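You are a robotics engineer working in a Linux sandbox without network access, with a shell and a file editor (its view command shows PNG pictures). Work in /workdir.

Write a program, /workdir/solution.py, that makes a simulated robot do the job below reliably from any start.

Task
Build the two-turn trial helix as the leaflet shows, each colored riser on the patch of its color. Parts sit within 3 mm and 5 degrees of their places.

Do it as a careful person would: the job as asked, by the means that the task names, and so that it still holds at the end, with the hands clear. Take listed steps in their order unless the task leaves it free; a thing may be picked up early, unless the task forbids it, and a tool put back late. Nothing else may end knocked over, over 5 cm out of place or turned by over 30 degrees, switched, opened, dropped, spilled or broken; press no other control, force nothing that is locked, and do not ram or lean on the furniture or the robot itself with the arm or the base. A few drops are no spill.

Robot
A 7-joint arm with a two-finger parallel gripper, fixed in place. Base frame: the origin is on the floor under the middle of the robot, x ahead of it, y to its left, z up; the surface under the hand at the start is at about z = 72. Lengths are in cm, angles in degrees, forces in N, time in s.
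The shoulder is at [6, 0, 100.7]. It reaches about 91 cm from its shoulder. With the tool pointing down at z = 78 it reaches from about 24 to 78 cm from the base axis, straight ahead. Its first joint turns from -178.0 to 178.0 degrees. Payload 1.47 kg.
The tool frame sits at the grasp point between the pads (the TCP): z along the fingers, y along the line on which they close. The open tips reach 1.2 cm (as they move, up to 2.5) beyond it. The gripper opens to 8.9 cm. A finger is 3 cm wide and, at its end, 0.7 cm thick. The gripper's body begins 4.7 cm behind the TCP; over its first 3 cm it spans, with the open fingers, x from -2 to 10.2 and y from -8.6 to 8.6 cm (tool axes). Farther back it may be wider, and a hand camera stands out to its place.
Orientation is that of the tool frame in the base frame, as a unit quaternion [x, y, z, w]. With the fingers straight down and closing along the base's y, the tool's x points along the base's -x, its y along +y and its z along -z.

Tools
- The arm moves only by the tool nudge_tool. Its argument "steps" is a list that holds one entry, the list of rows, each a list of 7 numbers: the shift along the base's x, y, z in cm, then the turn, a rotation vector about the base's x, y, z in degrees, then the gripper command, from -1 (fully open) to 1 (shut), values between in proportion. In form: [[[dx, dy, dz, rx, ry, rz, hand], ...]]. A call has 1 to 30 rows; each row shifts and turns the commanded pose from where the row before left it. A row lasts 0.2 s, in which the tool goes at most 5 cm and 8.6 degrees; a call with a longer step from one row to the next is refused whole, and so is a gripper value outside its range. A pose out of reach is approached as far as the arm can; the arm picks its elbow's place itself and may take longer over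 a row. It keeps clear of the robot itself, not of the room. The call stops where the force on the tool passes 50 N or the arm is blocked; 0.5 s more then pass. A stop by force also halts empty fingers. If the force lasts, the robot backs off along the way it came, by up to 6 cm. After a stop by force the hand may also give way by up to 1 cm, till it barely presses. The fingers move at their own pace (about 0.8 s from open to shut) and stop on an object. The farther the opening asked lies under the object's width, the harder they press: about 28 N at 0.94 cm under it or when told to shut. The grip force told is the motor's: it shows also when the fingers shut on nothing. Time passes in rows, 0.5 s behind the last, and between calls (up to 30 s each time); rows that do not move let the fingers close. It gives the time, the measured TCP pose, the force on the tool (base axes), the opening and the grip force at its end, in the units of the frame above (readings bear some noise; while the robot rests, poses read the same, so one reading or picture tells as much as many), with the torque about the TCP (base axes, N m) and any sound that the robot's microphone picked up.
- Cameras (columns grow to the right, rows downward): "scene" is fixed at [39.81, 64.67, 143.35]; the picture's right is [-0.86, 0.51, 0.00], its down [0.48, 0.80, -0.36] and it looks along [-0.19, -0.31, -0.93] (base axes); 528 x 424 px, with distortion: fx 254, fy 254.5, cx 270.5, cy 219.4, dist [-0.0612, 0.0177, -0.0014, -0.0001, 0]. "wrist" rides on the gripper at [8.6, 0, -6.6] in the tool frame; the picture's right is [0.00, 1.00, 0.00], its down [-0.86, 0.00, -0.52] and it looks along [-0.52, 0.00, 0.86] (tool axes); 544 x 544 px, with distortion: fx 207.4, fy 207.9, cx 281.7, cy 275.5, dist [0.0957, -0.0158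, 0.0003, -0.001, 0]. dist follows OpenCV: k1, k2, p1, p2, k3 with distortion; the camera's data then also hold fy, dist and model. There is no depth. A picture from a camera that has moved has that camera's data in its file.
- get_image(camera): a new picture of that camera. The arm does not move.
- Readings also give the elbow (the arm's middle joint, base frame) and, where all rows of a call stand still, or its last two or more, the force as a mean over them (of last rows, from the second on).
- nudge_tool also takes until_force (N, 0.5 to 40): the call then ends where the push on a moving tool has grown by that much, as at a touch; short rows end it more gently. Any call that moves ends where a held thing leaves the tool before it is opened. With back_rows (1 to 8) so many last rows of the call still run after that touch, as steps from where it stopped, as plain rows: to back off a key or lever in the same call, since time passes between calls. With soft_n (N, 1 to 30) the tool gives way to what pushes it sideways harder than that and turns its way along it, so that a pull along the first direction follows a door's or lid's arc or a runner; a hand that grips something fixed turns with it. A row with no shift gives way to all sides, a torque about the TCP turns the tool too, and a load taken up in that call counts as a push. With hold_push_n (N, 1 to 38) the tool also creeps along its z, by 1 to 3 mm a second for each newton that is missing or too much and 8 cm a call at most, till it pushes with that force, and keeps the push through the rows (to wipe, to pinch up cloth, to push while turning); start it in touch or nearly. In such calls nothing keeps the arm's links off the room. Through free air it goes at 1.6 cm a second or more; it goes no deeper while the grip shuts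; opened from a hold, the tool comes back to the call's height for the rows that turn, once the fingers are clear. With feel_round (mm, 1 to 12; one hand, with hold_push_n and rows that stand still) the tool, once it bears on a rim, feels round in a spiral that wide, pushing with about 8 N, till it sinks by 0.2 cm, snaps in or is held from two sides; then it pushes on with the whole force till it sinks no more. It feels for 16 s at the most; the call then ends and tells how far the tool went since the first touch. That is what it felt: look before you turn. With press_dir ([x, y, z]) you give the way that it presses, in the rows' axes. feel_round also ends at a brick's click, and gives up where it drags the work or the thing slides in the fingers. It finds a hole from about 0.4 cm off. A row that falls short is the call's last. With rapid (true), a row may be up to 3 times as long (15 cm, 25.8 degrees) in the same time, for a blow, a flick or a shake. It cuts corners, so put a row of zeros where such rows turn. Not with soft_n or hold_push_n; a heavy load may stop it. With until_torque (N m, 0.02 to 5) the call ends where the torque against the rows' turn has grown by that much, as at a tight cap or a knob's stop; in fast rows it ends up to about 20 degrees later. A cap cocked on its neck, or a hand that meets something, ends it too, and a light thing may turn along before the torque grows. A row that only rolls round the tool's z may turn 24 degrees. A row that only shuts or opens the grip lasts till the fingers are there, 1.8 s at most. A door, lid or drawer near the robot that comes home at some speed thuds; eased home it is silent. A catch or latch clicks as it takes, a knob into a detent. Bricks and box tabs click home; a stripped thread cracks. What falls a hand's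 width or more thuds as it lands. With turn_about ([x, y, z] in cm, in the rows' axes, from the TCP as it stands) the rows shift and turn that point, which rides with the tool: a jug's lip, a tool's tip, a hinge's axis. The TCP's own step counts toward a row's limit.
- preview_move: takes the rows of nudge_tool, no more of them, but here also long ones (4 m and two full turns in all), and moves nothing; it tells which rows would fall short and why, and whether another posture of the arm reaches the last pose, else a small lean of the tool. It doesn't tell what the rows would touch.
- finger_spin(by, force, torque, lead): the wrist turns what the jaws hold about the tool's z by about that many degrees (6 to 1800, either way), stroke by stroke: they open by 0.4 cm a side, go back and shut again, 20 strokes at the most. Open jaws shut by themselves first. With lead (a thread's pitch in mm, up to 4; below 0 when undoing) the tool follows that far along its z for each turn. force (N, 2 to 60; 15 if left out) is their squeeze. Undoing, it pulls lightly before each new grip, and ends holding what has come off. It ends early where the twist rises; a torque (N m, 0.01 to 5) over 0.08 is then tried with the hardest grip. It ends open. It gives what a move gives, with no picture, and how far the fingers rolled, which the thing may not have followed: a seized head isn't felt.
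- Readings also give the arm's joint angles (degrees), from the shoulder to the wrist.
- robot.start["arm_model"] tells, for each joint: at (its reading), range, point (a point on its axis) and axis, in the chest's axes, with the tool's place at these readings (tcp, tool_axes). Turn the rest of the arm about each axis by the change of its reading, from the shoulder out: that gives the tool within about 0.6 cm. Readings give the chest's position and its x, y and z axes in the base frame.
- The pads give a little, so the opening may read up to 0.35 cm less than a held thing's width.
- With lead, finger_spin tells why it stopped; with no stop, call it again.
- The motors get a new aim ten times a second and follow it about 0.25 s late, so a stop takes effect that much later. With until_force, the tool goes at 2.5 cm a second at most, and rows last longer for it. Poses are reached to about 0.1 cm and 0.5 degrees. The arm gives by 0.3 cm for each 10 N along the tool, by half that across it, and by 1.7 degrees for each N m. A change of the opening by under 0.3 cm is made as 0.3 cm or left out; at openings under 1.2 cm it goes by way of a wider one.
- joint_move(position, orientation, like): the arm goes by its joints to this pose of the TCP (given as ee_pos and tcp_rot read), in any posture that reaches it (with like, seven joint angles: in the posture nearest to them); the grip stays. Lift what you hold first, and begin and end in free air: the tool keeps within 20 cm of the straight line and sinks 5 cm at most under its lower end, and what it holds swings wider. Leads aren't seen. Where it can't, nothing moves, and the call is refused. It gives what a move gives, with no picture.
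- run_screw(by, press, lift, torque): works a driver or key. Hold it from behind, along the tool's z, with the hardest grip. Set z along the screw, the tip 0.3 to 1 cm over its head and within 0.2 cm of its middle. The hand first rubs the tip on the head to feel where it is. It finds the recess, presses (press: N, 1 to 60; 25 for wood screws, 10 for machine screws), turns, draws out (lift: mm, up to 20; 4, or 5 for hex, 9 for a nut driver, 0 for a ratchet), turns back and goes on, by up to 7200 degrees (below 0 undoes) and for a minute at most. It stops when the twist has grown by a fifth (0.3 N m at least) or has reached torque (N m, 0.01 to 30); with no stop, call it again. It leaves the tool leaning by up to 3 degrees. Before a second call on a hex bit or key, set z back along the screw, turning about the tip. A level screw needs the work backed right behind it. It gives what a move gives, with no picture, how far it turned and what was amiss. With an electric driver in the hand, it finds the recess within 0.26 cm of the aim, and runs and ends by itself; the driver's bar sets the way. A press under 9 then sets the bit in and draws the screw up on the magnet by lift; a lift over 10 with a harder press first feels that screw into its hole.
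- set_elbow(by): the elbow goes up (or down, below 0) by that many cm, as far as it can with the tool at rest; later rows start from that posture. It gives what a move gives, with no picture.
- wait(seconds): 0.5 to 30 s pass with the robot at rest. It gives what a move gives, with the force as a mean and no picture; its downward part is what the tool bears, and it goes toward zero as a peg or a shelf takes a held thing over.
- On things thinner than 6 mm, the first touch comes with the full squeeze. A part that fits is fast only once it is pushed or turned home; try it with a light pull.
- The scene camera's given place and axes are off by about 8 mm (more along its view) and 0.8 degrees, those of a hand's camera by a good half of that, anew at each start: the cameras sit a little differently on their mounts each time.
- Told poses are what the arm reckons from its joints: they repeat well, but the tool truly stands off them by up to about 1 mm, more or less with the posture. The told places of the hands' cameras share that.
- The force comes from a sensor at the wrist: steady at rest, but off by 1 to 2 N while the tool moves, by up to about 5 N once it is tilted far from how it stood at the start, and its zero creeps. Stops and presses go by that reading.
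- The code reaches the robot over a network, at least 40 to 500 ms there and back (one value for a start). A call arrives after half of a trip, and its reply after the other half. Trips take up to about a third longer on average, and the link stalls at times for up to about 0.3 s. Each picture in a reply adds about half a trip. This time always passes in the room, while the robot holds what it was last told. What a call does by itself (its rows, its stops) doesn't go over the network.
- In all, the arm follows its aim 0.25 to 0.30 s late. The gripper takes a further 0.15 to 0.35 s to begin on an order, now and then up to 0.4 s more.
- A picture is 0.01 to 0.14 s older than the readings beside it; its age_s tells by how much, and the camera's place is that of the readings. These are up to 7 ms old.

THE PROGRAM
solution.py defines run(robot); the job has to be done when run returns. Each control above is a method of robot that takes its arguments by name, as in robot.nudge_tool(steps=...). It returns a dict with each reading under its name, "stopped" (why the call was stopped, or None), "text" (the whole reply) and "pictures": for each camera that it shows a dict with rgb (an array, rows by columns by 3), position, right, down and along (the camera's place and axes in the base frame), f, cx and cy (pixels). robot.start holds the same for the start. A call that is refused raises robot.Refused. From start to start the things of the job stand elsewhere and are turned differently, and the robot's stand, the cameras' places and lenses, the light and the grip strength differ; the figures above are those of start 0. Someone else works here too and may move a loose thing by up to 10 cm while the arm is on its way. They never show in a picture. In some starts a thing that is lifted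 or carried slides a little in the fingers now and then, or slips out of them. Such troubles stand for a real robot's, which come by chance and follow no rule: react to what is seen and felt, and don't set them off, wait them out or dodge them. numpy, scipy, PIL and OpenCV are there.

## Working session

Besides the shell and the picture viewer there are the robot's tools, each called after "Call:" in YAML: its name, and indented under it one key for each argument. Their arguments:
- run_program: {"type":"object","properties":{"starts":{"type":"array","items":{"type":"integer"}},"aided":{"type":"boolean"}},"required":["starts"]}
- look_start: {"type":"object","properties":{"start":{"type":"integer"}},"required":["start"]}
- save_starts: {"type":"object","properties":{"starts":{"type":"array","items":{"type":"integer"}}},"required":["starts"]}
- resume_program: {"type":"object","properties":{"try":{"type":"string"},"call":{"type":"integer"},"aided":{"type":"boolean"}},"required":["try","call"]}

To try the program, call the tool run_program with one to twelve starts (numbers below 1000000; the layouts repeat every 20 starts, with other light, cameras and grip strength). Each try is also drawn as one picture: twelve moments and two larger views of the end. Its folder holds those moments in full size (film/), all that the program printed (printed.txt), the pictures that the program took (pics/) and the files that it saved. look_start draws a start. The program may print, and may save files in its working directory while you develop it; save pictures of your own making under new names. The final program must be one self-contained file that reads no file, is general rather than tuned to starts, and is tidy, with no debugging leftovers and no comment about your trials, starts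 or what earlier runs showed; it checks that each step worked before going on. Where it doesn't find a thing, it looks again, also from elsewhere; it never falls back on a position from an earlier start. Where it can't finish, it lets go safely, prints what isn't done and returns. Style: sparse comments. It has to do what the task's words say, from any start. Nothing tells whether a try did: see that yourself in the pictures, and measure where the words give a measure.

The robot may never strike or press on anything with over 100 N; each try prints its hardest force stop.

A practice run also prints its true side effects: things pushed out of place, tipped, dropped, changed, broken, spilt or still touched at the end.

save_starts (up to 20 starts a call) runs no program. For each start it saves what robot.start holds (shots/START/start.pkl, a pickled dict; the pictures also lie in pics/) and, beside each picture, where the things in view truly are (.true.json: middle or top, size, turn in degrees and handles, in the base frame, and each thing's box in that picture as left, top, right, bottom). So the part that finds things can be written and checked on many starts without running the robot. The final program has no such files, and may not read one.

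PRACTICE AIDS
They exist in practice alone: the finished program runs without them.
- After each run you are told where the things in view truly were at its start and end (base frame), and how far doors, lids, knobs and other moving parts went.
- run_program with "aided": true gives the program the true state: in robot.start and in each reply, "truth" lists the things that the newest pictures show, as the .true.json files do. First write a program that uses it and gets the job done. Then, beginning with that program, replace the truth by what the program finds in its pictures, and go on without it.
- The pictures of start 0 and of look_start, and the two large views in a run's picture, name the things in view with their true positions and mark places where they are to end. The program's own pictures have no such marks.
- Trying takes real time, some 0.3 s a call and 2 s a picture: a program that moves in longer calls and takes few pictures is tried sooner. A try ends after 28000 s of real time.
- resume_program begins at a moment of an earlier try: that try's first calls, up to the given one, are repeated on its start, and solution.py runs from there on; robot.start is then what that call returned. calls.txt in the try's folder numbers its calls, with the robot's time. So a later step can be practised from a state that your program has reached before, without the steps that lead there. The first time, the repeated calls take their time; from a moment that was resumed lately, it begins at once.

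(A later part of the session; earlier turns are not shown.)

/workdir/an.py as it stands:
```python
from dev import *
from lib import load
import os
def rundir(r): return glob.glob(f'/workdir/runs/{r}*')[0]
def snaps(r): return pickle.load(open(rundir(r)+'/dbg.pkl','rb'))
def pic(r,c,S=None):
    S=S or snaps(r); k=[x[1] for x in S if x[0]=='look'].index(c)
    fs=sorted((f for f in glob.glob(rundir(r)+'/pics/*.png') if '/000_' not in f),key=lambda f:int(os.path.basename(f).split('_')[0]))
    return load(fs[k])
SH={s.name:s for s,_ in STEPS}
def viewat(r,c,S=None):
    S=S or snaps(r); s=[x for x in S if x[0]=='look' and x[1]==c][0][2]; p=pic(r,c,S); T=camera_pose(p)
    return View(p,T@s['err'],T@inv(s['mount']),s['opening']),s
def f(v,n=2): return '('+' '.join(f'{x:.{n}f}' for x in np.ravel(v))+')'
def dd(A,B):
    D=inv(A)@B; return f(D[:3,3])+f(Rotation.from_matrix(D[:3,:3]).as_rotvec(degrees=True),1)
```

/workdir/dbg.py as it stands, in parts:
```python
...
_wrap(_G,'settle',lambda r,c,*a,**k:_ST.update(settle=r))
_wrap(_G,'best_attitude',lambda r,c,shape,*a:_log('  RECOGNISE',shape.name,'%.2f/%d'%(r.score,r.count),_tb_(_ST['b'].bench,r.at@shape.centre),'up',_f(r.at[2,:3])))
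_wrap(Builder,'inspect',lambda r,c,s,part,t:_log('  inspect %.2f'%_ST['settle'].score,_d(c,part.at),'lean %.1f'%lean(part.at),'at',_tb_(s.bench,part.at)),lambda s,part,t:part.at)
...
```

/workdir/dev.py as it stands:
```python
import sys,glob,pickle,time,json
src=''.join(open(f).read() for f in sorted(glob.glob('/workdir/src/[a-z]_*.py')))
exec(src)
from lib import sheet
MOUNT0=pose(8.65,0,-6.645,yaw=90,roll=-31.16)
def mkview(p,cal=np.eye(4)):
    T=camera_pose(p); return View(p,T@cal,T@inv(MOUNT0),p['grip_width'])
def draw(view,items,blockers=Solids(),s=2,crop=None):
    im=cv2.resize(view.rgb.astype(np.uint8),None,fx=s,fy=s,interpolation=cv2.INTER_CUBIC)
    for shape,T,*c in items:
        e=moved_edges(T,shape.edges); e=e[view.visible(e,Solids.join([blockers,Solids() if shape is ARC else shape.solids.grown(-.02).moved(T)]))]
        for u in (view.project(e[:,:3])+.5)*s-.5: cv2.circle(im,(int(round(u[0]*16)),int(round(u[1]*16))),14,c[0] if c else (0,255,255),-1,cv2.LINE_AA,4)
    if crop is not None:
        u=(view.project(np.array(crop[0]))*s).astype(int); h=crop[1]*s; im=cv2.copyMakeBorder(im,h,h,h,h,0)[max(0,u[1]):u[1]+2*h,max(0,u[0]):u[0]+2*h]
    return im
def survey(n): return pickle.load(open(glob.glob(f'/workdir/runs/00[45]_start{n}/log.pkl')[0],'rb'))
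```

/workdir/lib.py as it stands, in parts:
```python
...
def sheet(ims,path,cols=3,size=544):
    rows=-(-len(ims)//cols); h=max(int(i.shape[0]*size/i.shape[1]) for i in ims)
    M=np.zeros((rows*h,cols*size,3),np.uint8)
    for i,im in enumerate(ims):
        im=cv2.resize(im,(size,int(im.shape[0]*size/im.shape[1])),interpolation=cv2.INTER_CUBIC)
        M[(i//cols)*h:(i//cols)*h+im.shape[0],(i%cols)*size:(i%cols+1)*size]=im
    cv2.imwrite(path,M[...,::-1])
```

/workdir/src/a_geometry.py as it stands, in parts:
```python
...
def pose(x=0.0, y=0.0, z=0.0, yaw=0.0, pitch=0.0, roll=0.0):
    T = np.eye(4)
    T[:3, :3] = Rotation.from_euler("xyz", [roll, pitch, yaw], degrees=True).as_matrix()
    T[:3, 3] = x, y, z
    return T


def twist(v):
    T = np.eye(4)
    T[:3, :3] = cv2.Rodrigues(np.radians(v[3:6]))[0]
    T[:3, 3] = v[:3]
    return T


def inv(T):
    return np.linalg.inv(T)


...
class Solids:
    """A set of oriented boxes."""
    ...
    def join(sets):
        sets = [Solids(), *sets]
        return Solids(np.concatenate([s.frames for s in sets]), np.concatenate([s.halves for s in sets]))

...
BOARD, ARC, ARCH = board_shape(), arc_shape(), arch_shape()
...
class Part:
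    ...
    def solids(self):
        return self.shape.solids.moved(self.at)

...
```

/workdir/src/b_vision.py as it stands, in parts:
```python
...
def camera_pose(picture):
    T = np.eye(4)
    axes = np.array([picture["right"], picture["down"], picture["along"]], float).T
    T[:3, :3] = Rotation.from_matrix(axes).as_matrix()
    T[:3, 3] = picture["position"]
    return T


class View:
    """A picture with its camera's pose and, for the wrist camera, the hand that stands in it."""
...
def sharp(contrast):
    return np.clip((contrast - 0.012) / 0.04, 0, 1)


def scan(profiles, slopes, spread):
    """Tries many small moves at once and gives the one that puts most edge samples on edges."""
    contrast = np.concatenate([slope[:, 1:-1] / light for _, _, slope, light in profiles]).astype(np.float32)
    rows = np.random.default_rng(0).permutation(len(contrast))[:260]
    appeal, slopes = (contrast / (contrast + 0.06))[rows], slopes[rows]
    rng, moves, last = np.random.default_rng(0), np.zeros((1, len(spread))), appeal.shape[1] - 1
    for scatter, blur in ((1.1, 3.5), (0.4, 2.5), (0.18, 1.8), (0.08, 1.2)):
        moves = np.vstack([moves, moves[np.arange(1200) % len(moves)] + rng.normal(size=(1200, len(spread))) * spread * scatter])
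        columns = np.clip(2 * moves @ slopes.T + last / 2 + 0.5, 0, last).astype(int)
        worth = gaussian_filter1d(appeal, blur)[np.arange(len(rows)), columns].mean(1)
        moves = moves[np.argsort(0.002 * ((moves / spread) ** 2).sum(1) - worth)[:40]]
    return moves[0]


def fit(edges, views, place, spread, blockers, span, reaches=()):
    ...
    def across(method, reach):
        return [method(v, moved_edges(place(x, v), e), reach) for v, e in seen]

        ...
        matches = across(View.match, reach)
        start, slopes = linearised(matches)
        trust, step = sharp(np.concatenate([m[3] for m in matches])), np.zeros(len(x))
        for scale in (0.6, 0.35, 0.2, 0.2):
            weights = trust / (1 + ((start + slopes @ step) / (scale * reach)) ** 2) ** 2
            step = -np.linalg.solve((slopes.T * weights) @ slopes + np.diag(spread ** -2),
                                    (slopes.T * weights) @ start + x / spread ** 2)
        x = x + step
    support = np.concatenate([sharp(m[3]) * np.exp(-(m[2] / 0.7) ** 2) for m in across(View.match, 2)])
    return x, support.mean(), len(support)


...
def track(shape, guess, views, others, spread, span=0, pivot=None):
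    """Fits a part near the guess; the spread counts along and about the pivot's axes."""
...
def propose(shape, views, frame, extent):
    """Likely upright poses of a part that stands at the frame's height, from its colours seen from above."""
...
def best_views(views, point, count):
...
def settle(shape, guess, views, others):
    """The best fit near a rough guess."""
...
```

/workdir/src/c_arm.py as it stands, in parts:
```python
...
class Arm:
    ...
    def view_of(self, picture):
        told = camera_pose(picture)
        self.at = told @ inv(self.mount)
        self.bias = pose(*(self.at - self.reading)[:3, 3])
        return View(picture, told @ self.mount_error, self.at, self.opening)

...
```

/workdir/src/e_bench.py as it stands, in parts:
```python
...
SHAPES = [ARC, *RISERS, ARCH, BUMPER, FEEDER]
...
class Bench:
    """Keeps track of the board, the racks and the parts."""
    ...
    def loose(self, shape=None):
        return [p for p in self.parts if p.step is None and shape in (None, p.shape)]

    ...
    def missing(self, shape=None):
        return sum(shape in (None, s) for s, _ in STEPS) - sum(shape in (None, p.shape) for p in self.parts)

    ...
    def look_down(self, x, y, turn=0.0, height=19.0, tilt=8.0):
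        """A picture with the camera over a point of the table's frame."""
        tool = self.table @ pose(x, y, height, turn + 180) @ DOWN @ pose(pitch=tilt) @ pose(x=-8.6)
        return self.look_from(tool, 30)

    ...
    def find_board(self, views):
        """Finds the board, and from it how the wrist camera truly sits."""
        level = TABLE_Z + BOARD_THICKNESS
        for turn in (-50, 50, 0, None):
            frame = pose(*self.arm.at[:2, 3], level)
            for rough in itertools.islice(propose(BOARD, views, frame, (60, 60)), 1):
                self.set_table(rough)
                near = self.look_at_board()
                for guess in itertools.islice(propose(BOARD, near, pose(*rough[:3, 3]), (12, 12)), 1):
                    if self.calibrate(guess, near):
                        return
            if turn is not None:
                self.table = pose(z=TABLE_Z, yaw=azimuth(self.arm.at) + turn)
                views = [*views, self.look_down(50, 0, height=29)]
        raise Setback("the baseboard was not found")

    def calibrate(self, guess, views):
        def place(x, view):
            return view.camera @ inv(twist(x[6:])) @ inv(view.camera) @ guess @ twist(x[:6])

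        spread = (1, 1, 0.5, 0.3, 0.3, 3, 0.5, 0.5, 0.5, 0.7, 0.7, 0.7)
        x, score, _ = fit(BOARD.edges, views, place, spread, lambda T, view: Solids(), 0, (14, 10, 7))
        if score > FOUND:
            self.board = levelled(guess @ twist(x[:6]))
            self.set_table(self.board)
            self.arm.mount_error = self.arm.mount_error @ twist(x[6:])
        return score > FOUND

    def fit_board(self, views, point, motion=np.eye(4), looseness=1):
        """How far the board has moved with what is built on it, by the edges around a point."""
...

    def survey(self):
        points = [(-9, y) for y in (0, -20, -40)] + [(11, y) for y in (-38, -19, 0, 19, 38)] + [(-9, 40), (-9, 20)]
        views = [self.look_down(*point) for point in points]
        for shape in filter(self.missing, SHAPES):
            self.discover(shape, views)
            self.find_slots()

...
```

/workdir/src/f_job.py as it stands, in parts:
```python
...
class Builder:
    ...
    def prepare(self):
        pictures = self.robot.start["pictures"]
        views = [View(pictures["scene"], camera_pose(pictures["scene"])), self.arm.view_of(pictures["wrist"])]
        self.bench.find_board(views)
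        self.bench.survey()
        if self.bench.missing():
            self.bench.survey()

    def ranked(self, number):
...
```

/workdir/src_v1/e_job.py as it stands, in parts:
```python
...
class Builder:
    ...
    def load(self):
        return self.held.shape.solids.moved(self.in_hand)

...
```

```bash
cd /workdir; for r in 0 3 9 14; do echo "--- $r"; tail -1 runs/014_start$r/dbg.txt; grep -n "DROP\|slipped\|RECOG\|PARK\|!!!\|gone" runs/014_start$r/dbg.txt | grep -v "slipped\|no loose" | awk '/RECOG/{c++; if(c>3) next} !/RECOG/{c=0} {print}' | sed 's/^[0-9]*://; s/roadbed //; s/  */ /g; s/RECOGNISE/R/' | cut -c1-130 | head -44; done
```

```text
--- 0
[843  1609s] open [] real 1958 cpu 402
[ 87 157s] DROP 1 yellow riser
[115 198s] R yellow riser 0.76/427 (-11.4 0.1 2.2) up (-0.00 -0.00 1.00)
[302 571s] !!! inspect the arch riser is no longer in its place
[323 597s] R arch riser 0.84/503 (-11.0 31.0 2.8) up (-0.00 -0.00 1.00)
[339 650s] DROP 8 arch riser
[363 683s] R arch riser 0.78/502 (-9.5 18.4 2.8) up (0.00 -0.00 1.00)
[402 771s] DROP 9 arc
[423 803s] R arc 0.81/1092 (-3.3 -30.5 2.3) up (0.00 0.00 1.00)
[490 935s] DROP 11 arch riser
[516 972s] R arch riser 0.74/519 (-3.1 -21.2 4.5) up (0.00 -0.00 1.00)
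[560 1065s] DROP 12 arch riser
[583 1097s] R arch riser 0.83/810 (-10.0 37.8 4.0) up (-0.45 0.89 0.01)
[592 1141s] hold arch r 10.2 (0.0 0.6 1.2) leans 47 38 w 7.3 PARK (-13.9 36.6 0.6) lean 12 -> 0
[772 1479s] DROP 18 track bumper
[796 1513s] R track bumper 0.84/709 (-12.3 23.9 1.4) up (0.01 0.00 1.00)
--- 3
[4681  9828s] open [12, 13, 14, 15, 16, 17, 18] real 13262 cpu 5062
[ 93 192s] DROP 0 red riser
[116 224s] R arc 0.26/134 (-13.3 -0.9 3.1) up (-0.85 0.21 0.48)
[116 224s] R red riser 0.64/322 (-5.3 9.7 1.6) up (0.01 0.06 1.00)
[116 224s] R arch riser 0.28/519 (-11.1 24.4 3.1) up (0.01 0.03 1.00)
[292 650s] DROP 1 yellow riser
[316 683s] R yellow riser 0.60/343 (-11.7 -0.1 2.0) up (-0.00 0.00 1.00)
[356 770s] DROP 2 green riser
[377 803s] R green riser 0.51/486 (8.7 -8.0 3.1) up (-0.12 -0.01 0.99)
[397 855s] R green riser 0.65/494 (8.5 -8.0 3.1) up (0.12 0.01 0.99)
[487 1035s] DROP 5 arc
[507 1063s] R arc 0.60/792 (2.6 -31.1 2.4) up (0.08 0.00 -1.00)
[548 1163s] DROP 6 arc
[569 1194s] R arc 0.56/1092 (15.0 25.2 1.9) up (0.00 0.03 1.00)
[587 1244s] R arc 0.53/1092 (14.9 25.2 1.9) up (-0.01 0.04 1.00)
[605 1295s] R arc 0.33/303 (8.2 -15.4 3.7) up (-0.75 0.17 -0.64)
[801 1822s] hold feeder 3.9 (0.1 -0.0 0.8) leans 6 8 w 1.8 PARK (-11.4 36.8 0.6) lean 0 -> 0
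[806 1836s] !!! pick the fingers missed the feeder terminal
[816 1862s] !!! inspect the feeder terminal is no longer in its place
[835 1887s] R arc 0.10/44 (-3.7 55.4 4.8) up (-0.65 -0.51 0.56)
[835 1887s] R feeder terminal 0.67/573 (-6.4 48.2 0.9) up (-0.02 0.02 1.00)
[853 1938s] R arc 0.09/58 (-1.3 55.2 4.6) up (-0.72 -0.48 0.50)
[927 2145s] DROP 7 feeder terminal
[949 2175s] R feeder terminal 0.65/533 (-9.2 26.2 1.5) up (-0.00 -0.01 1.00)
[991 2258s] DROP 8 arch riser
[1014 2289s] R arch riser 0.61/611 (-12.3 -18.0 2.5) up (-0.02 1.00 -0.09)
[1016 2324s] !!! inspect the arm did not get to its aim
[1025 2348s] hold arch r 14.2 (0.0 0.7 1.9) leans 22 52 w 7.3 PARK (-4.1 -29.3 0.6) lean 22 -> 0
[1111 2493s] DROP 10 arch riser
[1133 2522s] R arch riser 0.00/253 (-17.5 -1.0 -0.4) up (0.11 0.16 0.98)
[1154 2574s] R arch riser 0.00/48 (-12.1 1.7 0.2) up (0.02 -0.03 -1.00)
[1180 2629s] R arch riser 0.20/571 (-12.7 -37.9 5.2) up (-0.14 0.10 0.99)
[1397 3154s] DROP 11 arch riser
[1418 3182s] R arch riser 0.00/178 (2.2 -25.7 0.6) up (-0.14 -0.99 -0.00)
[1444 3234s] R arch riser 0.28/408 (-9.3 -9.6 6.0) up (0.16 0.16 0.97)
[1469 3287s] R arch riser 0.00/255 (-2.7 -46.6 -0.7) up (0.07 0.32 0.94)
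--- 9
[7125 14122s] open [16, 17, 18] real 20839 cpu 7678
[102 197s] DROP 0 red riser
[125 224s] R arc 0.17/270 (-14.0 -0.9 4.3) up (-0.95 0.16 -0.28)
[125 224s] R red riser 0.55/436 (-8.4 -8.7 2.2) up (-0.02 0.34 0.94)
[125 224s] R arch riser 0.55/546 (-8.5 -21.7 2.8) up (-0.00 -0.00 1.00)
[320 712s] review gone [('arc', None, '(10.7 29.1 0.7)')]
[320 712s] R arc 0.58/1005 (3.5 29.4 2.2) up (-0.01 -0.00 1.00)
[320 712s] R red riser 0.00/179 (-8.5 43.1 4.0) up (0.11 -0.02 0.99)
[320 712s] R arch riser 0.00/197 (-8.6 43.1 2.2) up (0.06 1.00 0.00)
[711 1553s] DROP 2 green riser
[731 1579s] R green riser 0.48/498 (5.2 9.4 2.7) up (0.00 0.01 1.00)
[749 1618s] R green riser 0.61/407 (5.1 9.4 2.6) up (-0.00 0.00 1.00)
[789 1689s] DROP 3 blue riser
[809 1715s] R blue riser 0.45/530 (7.7 1.1 4.8) up (-0.54 -0.00 0.84)
[829 1757s] R blue riser 0.00/115 (-9.0 -8.6 -0.5) up (-0.07 -1.00 -0.01)
[847 1796s] R blue riser 0.57/510 (7.7 0.9 4.7) up (-0.53 -0.00 0.85)
[3189 6378s] DROP 4 arc
[3209 6404s] R arc 0.48/1092 (-0.8 -29.9 2.3) up (-0.03 0.00 1.00)
[3228 6451s] R arc 0.47/1016 (-0.7 -29.9 2.4) up (-0.03 0.00 1.00)
[3252 6503s] R arc 0.55/1012 (-0.9 -29.9 2.3) up (-0.03 0.00 1.00)
[3459 6892s] DROP 10 arch riser
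[3480 6917s] R arch riser 0.54/546 (-10.1 -28.9 2.8) up (0.01 -0.01 1.00)
[3503 6954s] R arch riser 0.58/450 (-9.9 -29.0 2.8) up (0.00 0.01 1.00)
[3523 6994s] R arch riser 0.63/621 (-10.2 -28.9 2.7) up (-0.00 0.00 1.00)
[3561 7059s] DROP 11 arch riser
[3581 7083s] R arch riser 0.49/500 (-7.3 -31.5 2.8) up (0.02 -0.00 1.00)
[3600 7120s] R arch riser 0.54/582 (-7.1 -31.5 2.8) up (0.01 0.01 1.00)
[3624 7165s] R arch riser 0.62/600 (-7.5 -31.5 2.8) up (0.00 0.00 1.00)
[3665 7239s] DROP 12 arch riser
[3688 7266s] R arch riser 0.14/465 (-11.7 23.8 3.2) up (-0.47 -0.01 0.88)
[3707 7305s] R arch riser 0.00/68 (2.4 21.5 -1.2) up (0.01 0.98 -0.18)
[3731 7352s] R arch riser 0.04/121 (-12.7 -1.0 3.7) up (0.18 0.21 0.96)
--- 14
[5404 11891s] open [16, 17, 18] real 14579 cpu 4615
[ 65 133s] DROP 0 red riser
[ 88 168s] R red riser 0.78/417 (-9.2 -6.1 2.0) up (0.13 -0.01 0.99)
[156 312s] DROP 2 green riser
[176 341s] R green riser 0.75/515 (0.1 11.9 2.6) up (0.00 0.01 1.00)
[217 438s] DROP 3 blue riser
[240 473s] R blue riser 0.79/469 (11.5 0.1 3.3) up (0.01 -0.01 1.00)
[282 580s] DROP 4 arc
[304 615s] R arc 0.68/1081 (5.3 22.0 1.9) up (-0.08 -0.01 1.00)
[347 750s] DROP 5 arc
[369 785s] R arc 0.74/1092 (-5.4 -21.9 3.6) up (-0.09 -0.02 1.00)
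[433 939s] DROP 7 feeder terminal
[458 977s] R feeder terminal 0.80/557 (-13.2 46.2 0.9) up (0.01 0.03 1.00)
[504 1080s] DROP 8 arch riser
[528 1115s] R arch riser 0.00/275 (-25.5 30.4 3.4) up (0.41 0.11 0.91)
[552 1177s] R arch riser 0.00/169 (-22.3 31.7 1.8) up (-0.24 -0.84 0.48)
[575 1235s] R arch riser 0.16/396 (-23.1 30.8 2.7) up (0.03 1.00 0.04)
[818 1860s] DROP 10 arch riser
[842 1895s] R arch riser 0.78/476 (-19.6 -20.5 2.8) up (0.00 0.00 1.00)
[842 1895s] R arch riser 0.00/262 (-19.5 -20.6 2.6) up (-0.00 -1.00 0.00)
[868 1958s] R arch riser 0.00/280 (-20.8 -19.6 1.9) up (-0.96 -0.16 0.23)
[1110 2540s] DROP 11 arch riser
[1130 2572s] R arch riser 0.72/622 (-12.9 -31.0 3.3) up (-0.00 0.93 0.37)
[1130 2572s] R arch riser 0.14/393 (-25.2 -28.9 4.0) up (0.65 -0.19 0.74)
[1149 2626s] R arch riser 0.00/159 (-23.9 -29.3 1.0) up (0.22 -0.97 0.11)
[1383 3195s] DROP 12 arch riser
[1406 3229s] R arch riser 0.81/700 (-17.3 -11.2 2.5) up (-0.12 0.99 0.07)
[1406 3229s] R arch riser 0.00/129 (-12.0 -21.2 -0.1) up (0.00 -0.98 0.17)
[1429 3288s] R arch riser 0.00/113 (-12.3 10.7 -1.0) up (0.05 -1.00 0.07)
[1659 3866s] hold arch r 11.2 (0.0 1.2 1.9) leans 21 44 w 7.3 PARK (-20.8 -24.5 0.6) lean 22 -> 0
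[1745 4031s] DROP 14 arc
[1769 4068s] R arc 0.72/1092 (-4.6 -28.9 2.5) up (0.02 -0.02 1.00)
[1769 4068s] R arch riser 0.00/129 (-12.1 -21.4 0.0) up (-0.02 -1.00 0.03)
[1791 4127s] R arch riser 0.00/198 (-7.5 -30.6 -0.2) up (-0.04 1.00 0.03)
```

```bash
cd /workdir
for r in 3 9; do head -22 runs/014_start$r/dbg.txt | cut -c1-150; done; grep -h "inspect 0" runs/014_start9/dbg.txt | awk '{for(i=1;i<=NF;i++) if($i=="inspect") printf "%s ",$(i+1)}'; echo; grep -h "inspect 0" runs/014_start3/dbg.txt | awk '{for(i=1;i<=NF;i++) if($i=="inspect") printf "%s ",$(i+1)}'; du -sh runs/014*; df -h . | tail -1
```

```text
[ 16    37s] calibrate True (-0.37 -0.36 0.11)(0.1 0.2 0.2) board (42.98 37.59 72.93)
[ 47    78s] survey: missing ['roadbed arc', 'arch riser', 'feeder terminal'] slots 7
[ 79   149s] survey: missing ['roadbed arc', 'arch riser', 'feeder terminal'] slots 7
[ 79   149s] === step 0 red riser
[ 85   182s]   inspect 0.88 (0.08 -0.09 -0.02)(-0.0 0.0 0.0) lean 0.3 at (-0.1 11.5 0.9)
[ 85   182s]   hold red ri 0.7 (-0.0 0.0 0.5) leans 0 0 w 4.0 
[ 90   191s]   picked w 4.0
[ 93   192s] DROP 0 red riser
[ 94   198s] !!! insert the part has slipped out of the fingers
[ 95   199s]   search (-7.7 8.8 8.2)
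[116   224s]   align True 0.60 (-0.02 -0.04 -0.02) 0.06
[116   224s]   RECOGNISE roadbed arc 0.26/134 (-13.3 -0.9 3.1) up (-0.85 0.21 0.48)
[116   224s]   RECOGNISE red riser 0.64/322 (-5.3 9.7 1.6) up (0.01 0.06 1.00)
[116   224s]   RECOGNISE arch riser 0.28/519 (-11.1 24.4 3.1) up (0.01 0.03 1.00)
[116   224s]   RECOGNISE feeder terminal 0.00/130 (-10.4 20.4 0.3) up (-0.99 -0.06 -0.13)
[116   224s]   search (-7.5 0.3 0.0)
[141   282s]   align True 0.57 (0.09 0.05 0.01) 0.02
[141   282s]   RECOGNISE roadbed arc 0.39/100 (-13.6 -2.4 2.8) up (-0.81 -0.23 0.54)
[141   282s]   RECOGNISE arch riser 0.16/268 (-16.2 8.5 2.3) up (0.01 0.22 0.97)
[141   282s]   RECOGNISE feeder terminal 0.00/92 (-7.4 -14.2 -0.1) up (-0.08 0.86 0.50)
[141   282s]   search (-7.2 22.3 0.0)
[162   336s]   align True 0.65 (-0.17 -0.18 -0.03) -0.03
[ 16    34s] calibrate True (0.18 0.08 1.00)(-0.1 0.3 -0.4) board (47.98 33.53 73.05)
[ 51    76s] survey: missing ['roadbed arc', 'green riser', 'blue riser', 'arch riser', 'feeder terminal'] slots 2
[ 87   148s] survey: missing ['roadbed arc', 'arch riser', 'feeder terminal'] slots 6
[ 87   148s] === step 0 red riser
[ 93   181s]   inspect 0.69 (0.03 -0.06 0.00)(-0.9 0.9 -0.1) lean 0.9 at (-11.5 0.2 0.9)
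[ 93   181s]   hold red ri 0.8 (0.0 0.0 0.5) leans 1 0 w 4.0 
[ 98   190s]   picked w 4.0
[102   197s] DROP 0 red riser
[103   201s] !!! insert the part has slipped out of the fingers
[104   202s]   search (-8.4 -8.5 6.8)
[125   224s]   align True 0.54 (-0.21 -0.05 -0.06) 0.09
[125   224s]   RECOGNISE roadbed arc 0.17/270 (-14.0 -0.9 4.3) up (-0.95 0.16 -0.28)
[125   224s]   RECOGNISE red riser 0.55/436 (-8.4 -8.7 2.2) up (-0.02 0.34 0.94)
[125   224s]   RECOGNISE arch riser 0.55/546 (-8.5 -21.7 2.8) up (-0.00 -0.00 1.00)
[125   224s]   RECOGNISE feeder terminal 0.31/322 (-2.0 -24.7 2.1) up (0.32 0.94 -0.14)
[125   224s]   search (-4.3 1.0 0.0)
[146   275s]   align True 0.56 (0.10 0.06 0.03) -0.03
[146   275s]   RECOGNISE roadbed arc 0.33/104 (-13.1 3.1 3.2) up (-0.85 -0.23 0.47)
[146   275s]   RECOGNISE red riser 0.58/470 (-8.3 -8.7 2.3) up (0.00 0.35 0.94)
[146   275s]   RECOGNISE arch riser 0.00/117 (-7.3 7.4 -1.2) up (0.02 1.00 -0.07)
[146   275s]   RECOGNISE feeder terminal 0.00/47 (-4.4 12.6 -0.1) up (-0.05 -1.00 -0.08)
[146   275s]   search (-5.7 -20.9 0.0)
0.69 0.86 0.72 0.64 0.73 0.71 0.65 0.75 0.82 0.66 0.82 0.81 0.72 0.59 0.80 0.69 0.89 0.74 0.83 0.75 0.76 0.77 0.60 
0.88 0.78 0.79 0.71 0.82 0.78 0.78 0.73 0.69 0.72 0.69 0.77 0.75 0.83 0.87 0.77 0.76 0.70 0.68 0.80 0.72 0.77 0.77 87M	runs/014_start0
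476M	runs/014_start14
532M	runs/014_start3
674M	runs/014_start9
/dev/vda        252G  4.5G   77G   6% /
```

```bash
cd /workdir && cat > t_a.py <<'E'
from an import *
cals=pickle.load(open('cals.pkl','rb'))
for n in (0,3,9,14):
    r=f'014_start{n}'; S=snaps(r); L=[x for x in S if x[0]=='look']
    print(n,'old',dd(np.eye(4),cals[n][0]),f(cals[n][1][:3,3]),'new',dd(np.eye(4),L[6][2]['err']),f(L[6][2]['board'][:3,3]),'mount',dd(MOUNT0,L[6][2]['mount']))
    B=L[6][2]['board']; out=[]
    for x in L[:12]:
        v,s=viewat(r,x[1],S); v.camera=v.camera@inv(s['err'])@L[6][2]['err']
        o=track(BOARD,B,[v],Solids(),(.5,.5,.5,1,1,1),14); q=track(BOARD,B,[v],Solids(),[.001]*6)
        out.append('%.2f>%.2f'%(q.score,o.score)+f((inv(B)@o.at)[:3,3],1))
    print('   ',' '.join(out))
E
python3 t_a.py; ls runs/014_start9/pics | head -8; cat runs/014_start9/pics/$(ls runs/014_start9/pics | grep json | sed -n 4p) | tr -d ' \n' | cut -c1-700
```

```text
0 old (-0.11 -0.33 0.45)(-0.2 0.2 -0.1) (42.77 31.14 72.86) new (-0.11 -0.27 0.42)(-0.1 0.1 0.2) (42.77 31.15 72.92) mount (0.00 0.00 0.00)(0.0 0.0 0.0)
    0.84>0.86(-0.0 0.0 -0.0) 0.78>0.85(-0.0 0.0 0.0) 0.80>0.83(0.0 -0.0 0.0) 0.87>0.92(0.0 0.0 -0.0) 0.69>0.91(-0.1 0.0 -0.0) 0.42>0.92(-0.1 -0.0 0.1) 0.06>0.99(-0.1 -0.1 -0.1) 0.44>0.76(-0.2 -0.1 0.2) 0.47>0.88(-0.0 -0.1 0.0) 0.79>0.88(0.0 -0.0 -0.0) 0.58>0.93(0.1 0.0 0.0) 0.48>0.95(0.2 -0.1 0.1)
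3 old (-0.33 -0.38 0.11)(0.1 0.4 -0.3) (43.02 37.61 72.92) new (-0.37 -0.36 0.11)(0.1 0.2 0.2) (42.98 37.59 72.93) mount (0.00 0.00 0.00)(0.0 0.0 0.0)
    0.77>0.84(0.0 0.0 -0.0) 0.80>0.81(-0.0 0.0 0.0) 0.74>0.79(-0.0 -0.0 -0.0) 0.85>0.91(0.0 -0.0 0.0) 0.37>0.94(-0.1 0.1 -0.0) 0.19>0.91(-0.3 -0.1 0.1) 0.05>0.92(-0.3 -0.2 -0.1) 0.30>0.76(-0.3 -0.4 0.1) 0.28>0.85(-0.1 -0.2 0.0) 0.44>0.89(0.1 -0.1 0.0) 0.32>0.94(0.2 0.0 0.0) 0.09>0.95(0.3 0.0 0.1)
9 old (0.16 0.00 1.07)(-0.1 0.1 -0.1) (47.90 33.50 72.93) new (0.18 0.08 1.00)(-0.1 0.3 -0.4) (47.98 33.53 73.05) mount (0.00 0.00 0.00)(0.0 0.0 0.0)
    0.85>0.86(0.0 -0.0 -0.0) 0.80>0.86(0.0 0.0 0.0) 0.40>0.83(0.0 -0.1 -0.0) 0.85>0.88(0.0 0.0 -0.0) 0.36>0.92(-0.0 -0.2 -0.0) 0.16>0.93(0.1 -0.3 0.1) 0.00>0.95(0.3 -0.3 0.1) 0.06>0.81(0.4 -0.1 0.2) 0.13>0.94(0.2 -0.2 0.0) 0.61>0.88(0.1 0.0 -0.0) 0.37>0.94(-0.1 0.2 0.0) 0.32>0.84(-0.1 0.4 0.0)
14 old (0.16 -0.19 0.65)(-0.4 0.4 0.4) (53.78 32.44 72.91) new (0.10 -0.08 0.75)(-0.1 0.4 0.6) (53.75 32.43 72.85) mount (0.00 0.00 0.00)(0.0 0.0 0.0)
    0.67>0.86(-0.0 -0.0 -0.0) 0.71>0.82(0.0 -0.0 -0.0) 0.67>0.84(0.0 0.0 0.0) 0.79>0.88(0.0 0.0 -0.0) 0.53>0.93(0.0 0.1 0.1) 0.31>0.91(0.0 0.1 0.0) 0.03>0.97(0.0 0.1 -0.1) 0.11>0.79(-0.1 0.1 0.0) 0.42>0.93(-0.1 0.1 -0.0) 0.62>0.87(-0.1 -0.0 -0.0) 0.46>0.93(-0.0 -0.1 0.0) 0.37>0.77(-0.1 -0.2 0.0)
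000_scene.json
000_scene.png
000_wrist.json
000_wrist.png
005_wrist.json
005_wrist.png
011_wrist.json
011_wrist.png
{"position":[50.0,31.56,92.02],"right":[0.6782,0.7349,0.0039],"down":[0.7303,-0.6746,0.1074],"along":[0.0816,-0.07,-0.9942],"f":207.4,"cx":281.7,"cy":275.5,"fy":207.9,"dist":[0.0957,-0.0158,0.0003,-0.001,0],"model":"radial","age_s":0.036}
```

```bash
cd /workdir && cat > t_a.py <<'E'
from an import *
import types
for n in (3,9,14):
    r=f'014_start{n}'; S=snaps(r); L=[x for x in S if x[0]=='look']; E=L[6][2]['err']
    B=L[6][2]['board']; out=[]; V=[]
    for x in L[:14]:
        v,s=viewat(r,x[1],S); v.camera=v.camera@inv(s['err'])@E; V.append(v)
    b=Bench(types.SimpleNamespace(mount_error=E)); t0=time.time(); b.calibrate(B,V); D=inv(E)@b.arm.mount_error
    for v in V: v.camera=v.camera@D
    print(n,dd(np.eye(4),b.arm.mount_error),dd(B,b.board),round(time.time()-t0)); B=b.board
    for v in V:
        o=track(BOARD,B,[v],Solids(),(.5,.5,.5,1,1,1),14); q=track(BOARD,B,[v],Solids(),[.001]*6)
        out.append('%.2f'%(q.score)+f((inv(B)@o.at)[:3,3],1))
    print('   ',' '.join(out))
    it=iter(V[4:]); b.look_down=lambda *a:next(it); b.survey(); print('   ',[s.name for s in SHAPES if b.missing(s)],' '.join('%.2f'%track(p.shape,p.at,best_views(V[4:],p.middle,4),b.solids(p),[.01]*6).score for p in b.parts))
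E
python3 t_a.py
```

```text
3 (-0.38 -0.38 0.18)(0.1 0.5 -0.4) (-0.01 -0.02 -0.07)(0.0 0.0 0.6) 0
    0.82(-0.0 0.0 -0.0) 0.74(0.0 0.0 0.0) 0.40(-0.0 0.0 -0.0) 0.77(0.0 -0.0 -0.0) 0.93(-0.0 -0.0 -0.0) 0.84(-0.0 0.0 0.1) 0.32(-0.0 0.0 -0.1) 0.62(-0.1 0.0 0.1) 0.84(-0.0 0.0 0.0) 0.88(0.0 -0.0 0.0) 0.92(0.0 -0.0 0.0) 0.75(-0.0 -0.1 0.1) 0.72(0.0 -0.0 -0.0) 0.90(0.0 -0.0 0.1)
    [] 0.88 0.88 0.91 0.84 0.86 0.89 0.85 0.87 0.88 0.91 0.84 0.86 0.86 0.84 0.85 0.82 0.87 0.84 0.83
9 (0.17 0.01 1.17)(-0.1 0.1 0.1) (-0.01 -0.06 -0.14)(0.0 0.0 -0.6) 0
    0.78(0.0 -0.0 -0.0) 0.85(-0.0 0.0 -0.0) 0.33(-0.0 -0.1 -0.1) 0.58(0.1 0.0 -0.0) 0.46(0.1 -0.0 -0.1) 0.67(0.0 -0.0 0.1) 0.79(0.0 0.0 -0.0) 0.60(-0.0 0.1 0.1) 0.90(-0.0 -0.0 -0.0) 0.84(0.0 -0.0 -0.0) 0.92(-0.0 0.0 0.0) 0.76(-0.0 0.0 0.1) 0.91(-0.0 0.0 0.0) 0.70(0.0 0.0 0.1)
    ['roadbed arc'] 0.84 0.84 0.85 0.85 0.84 0.81 0.76 0.74 0.73 0.71 0.84 0.85 0.82 0.83 0.83 0.86 0.82 0.82
14 (0.10 -0.10 0.74)(-0.2 0.5 0.4) (-0.01 0.01 -0.02)(0.0 0.0 0.2) 0
    0.68(-0.0 -0.0 -0.0) 0.68(0.0 -0.0 0.0) 0.61(0.0 0.0 0.0) 0.83(-0.0 0.0 0.0) 0.68(-0.0 0.0 0.1) 0.67(0.1 0.1 0.1) 0.20(0.1 0.0 -0.1) 0.53(0.0 0.1 0.0) 0.83(0.0 0.0 0.0) 0.78(-0.0 -0.0 0.0) 0.78(-0.1 -0.0 0.0) 0.43(-0.1 -0.0 0.1) 0.40(-0.0 -0.1 -0.1) 0.77(-0.1 -0.0 0.1)
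    [] 0.79 0.77 0.77 0.68 0.71 0.69 0.76 0.73 0.86 0.83 0.79 0.92 0.81 0.80 0.82 0.80 0.78 0.86 0.80
```

```bash
cd /workdir && python3 - <<'E'
p='src/b_vision.py'; s=open(p).read()
s=s.replace('''    support = np.concatenate([sharp(m[3]) * np.exp(-(m[2] / 0.7) ** 2) for m in across(View.match, 2)])
    return x, support.mean(), len(support)
''','''    shares = np.concatenate([support(*m[1:], 1.0 * (len(views) > 1)) for m in across(View.match, 2)])
    return x, shares.mean(), len(shares)
''')
s=s.replace('''def scan(profiles, slopes, spread):''','''def support(normals, offsets, contrast, play):
    """How well each edge sample is borne out, if its picture may be off by `play` pixels as a whole."""
    shifts = play * np.array(list(itertools.product((-1, -0.5, 0, 0.5, 1), repeat=2)))
    shares = sharp(contrast) * np.exp(-((offsets - shifts @ normals.T) / 0.7) ** 2)
    return shares[shares.sum(1).argmax()]


def scan(profiles, slopes, spread):''')
open(p,'w').write(s)
p='src/e_bench.py'; s=open(p).read()
s=s.replace('''        """Finds the board, and from it how the wrist camera truly sits."""''','''        """Finds the board, and gives the pictures that show it from near."""''')
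s=s.replace('''                    if self.calibrate(guess, near):
                        return
''','''                    if self.calibrate(guess, near):
                        return near
''')
s=s.replace('''    def calibrate(self, guess, views):
''','''    def calibrate(self, guess, views):
        """Fits the board together with how the wrist camera truly sits on its mount."""
''')
s=s.replace('''            self.arm.mount_error = self.arm.mount_error @ twist(x[6:])
''','''            self.arm.mount_error = self.arm.mount_error @ twist(x[6:])
            for view in views:
                view.camera = view.camera @ twist(x[6:])
''')
s=s.replace('''    def survey(self):
        points = [(-9, y) for y in (0, -20, -40)] + [(11, y) for y in (-38, -19, 0, 19, 38)] + [(-9, 40), (-9, 20)]
        views = [self.look_down(*point) for point in points]
''','''    def look_over(self):
        points = [(-9, y) for y in (0, -20, -40)] + [(11, y) for y in (-38, -19, 0, 19, 38)] + [(-9, 40), (-9, 20)]
        return [self.look_down(*point) for point in points]

    def survey(self, views):
''')
open(p,'w').write(s)
p='src/f_job.py'; s=open(p).read()
s=s.replace('''        pictures = self.robot.start["pictures"]
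        views = [View(pictures["scene"], camera_pose(pictures["scene"])), self.arm.view_of(pictures["wrist"])]
        self.bench.find_board(views)
        self.bench.survey()
        if self.bench.missing():
            self.bench.survey()
''','''        bench, scene, wrist = self.bench, *(self.robot.start["pictures"][name] for name in ("scene", "wrist"))
        near = bench.find_board([View(scene, camera_pose(scene)), self.arm.view_of(wrist)])
        views = bench.look_over()
        bench.calibrate(bench.board, near + views)
        bench.survey(views)
        if bench.missing():
            bench.survey(bench.look_over())
''')
open(p,'w').write(s)
E
cat > t_a.py <<'E'
from an import *
import types
for n in (9,):
    r=f'014_start{n}'; S=snaps(r); L=[x for x in S if x[0]=='look']; E=L[6][2]['err']
    B=L[6][2]['board']; out=[]; V=[]
    for x in L[:14]:
        v,s=viewat(r,x[1],S); v.camera=v.camera@inv(s['err'])@E; V.append(v)
    b=Bench(types.SimpleNamespace(mount_error=E)); b.calibrate(B,V); V=V[4:]
    b.survey(V); print('   ',[s.name for s in SHAPES if b.missing(s)],' '.join('%.2f'%track(p.shape,p.at,best_views(V,p.middle,4),b.solids(p),[.01]*6).score for p in b.parts))
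    print([f((inv(b.table)@p.at)[:3,3],1) for p in b.loose(ARC)])
    for g in itertools.islice(propose(ARC,V,b.table@pose(-2,0,1.1),(28,58)),12):
        o=settle(ARC,g,best_views(V,g[:3,3],4),Solids()); print(f((inv(b.table)@g)[:3,3],1),f((inv(b.table)@o.at)[:3,3],1),'%.2f'%o.score,o.count)
sheet([draw(v,[(p.shape,p.at) for p in b.loose(ARC)],s=2) for v in (V[3],V[7])],'v/a.png',2,700)
E
python3 t_a.py
```

```text
    ['roadbed arc'] 0.84 0.84 0.85 0.85 0.84 0.81 0.80 0.88 0.84 0.77 0.85 0.84 0.85 0.85 0.87 0.88 0.83 0.82
['(12.9 -31.9 1.1)', '(6.8 -31.5 1.1)', '(10.5 29.1 1.1)', '(19.0 -32.4 1.1)', '(16.6 28.8 1.2)', '(4.4 29.4 1.2)', '(0.8 -31.0 1.2)']
(13.0 -30.9 1.1) (12.9 -31.9 1.1) 0.85 364
(6.7 -32.4 1.1) (6.8 -31.5 1.1) 0.84 364
(6.7 -29.1 1.1) (6.8 -31.5 1.1) 0.84 364
(10.3 27.9 1.1) (10.5 29.1 1.1) 0.85 364
(19.0 -32.1 1.1) (19.0 -32.4 1.1) 0.85 324
(16.6 28.8 1.1) (16.6 28.8 1.2) 0.84 364
(12.4 -34.2 1.1) (12.9 -31.9 1.1) 0.84 364
(10.3 31.2 1.1) (10.5 29.1 1.1) 0.85 364
(12.4 -27.9 1.1) (12.9 -31.9 1.1) 0.84 364
(4.3 30.6 1.1) (4.4 29.4 1.2) 0.81 364
(18.4 -35.4 1.1) (19.0 -32.4 1.1) 0.85 324
(5.8 -35.4 1.1) (6.8 -31.5 1.1) 0.83 364
```

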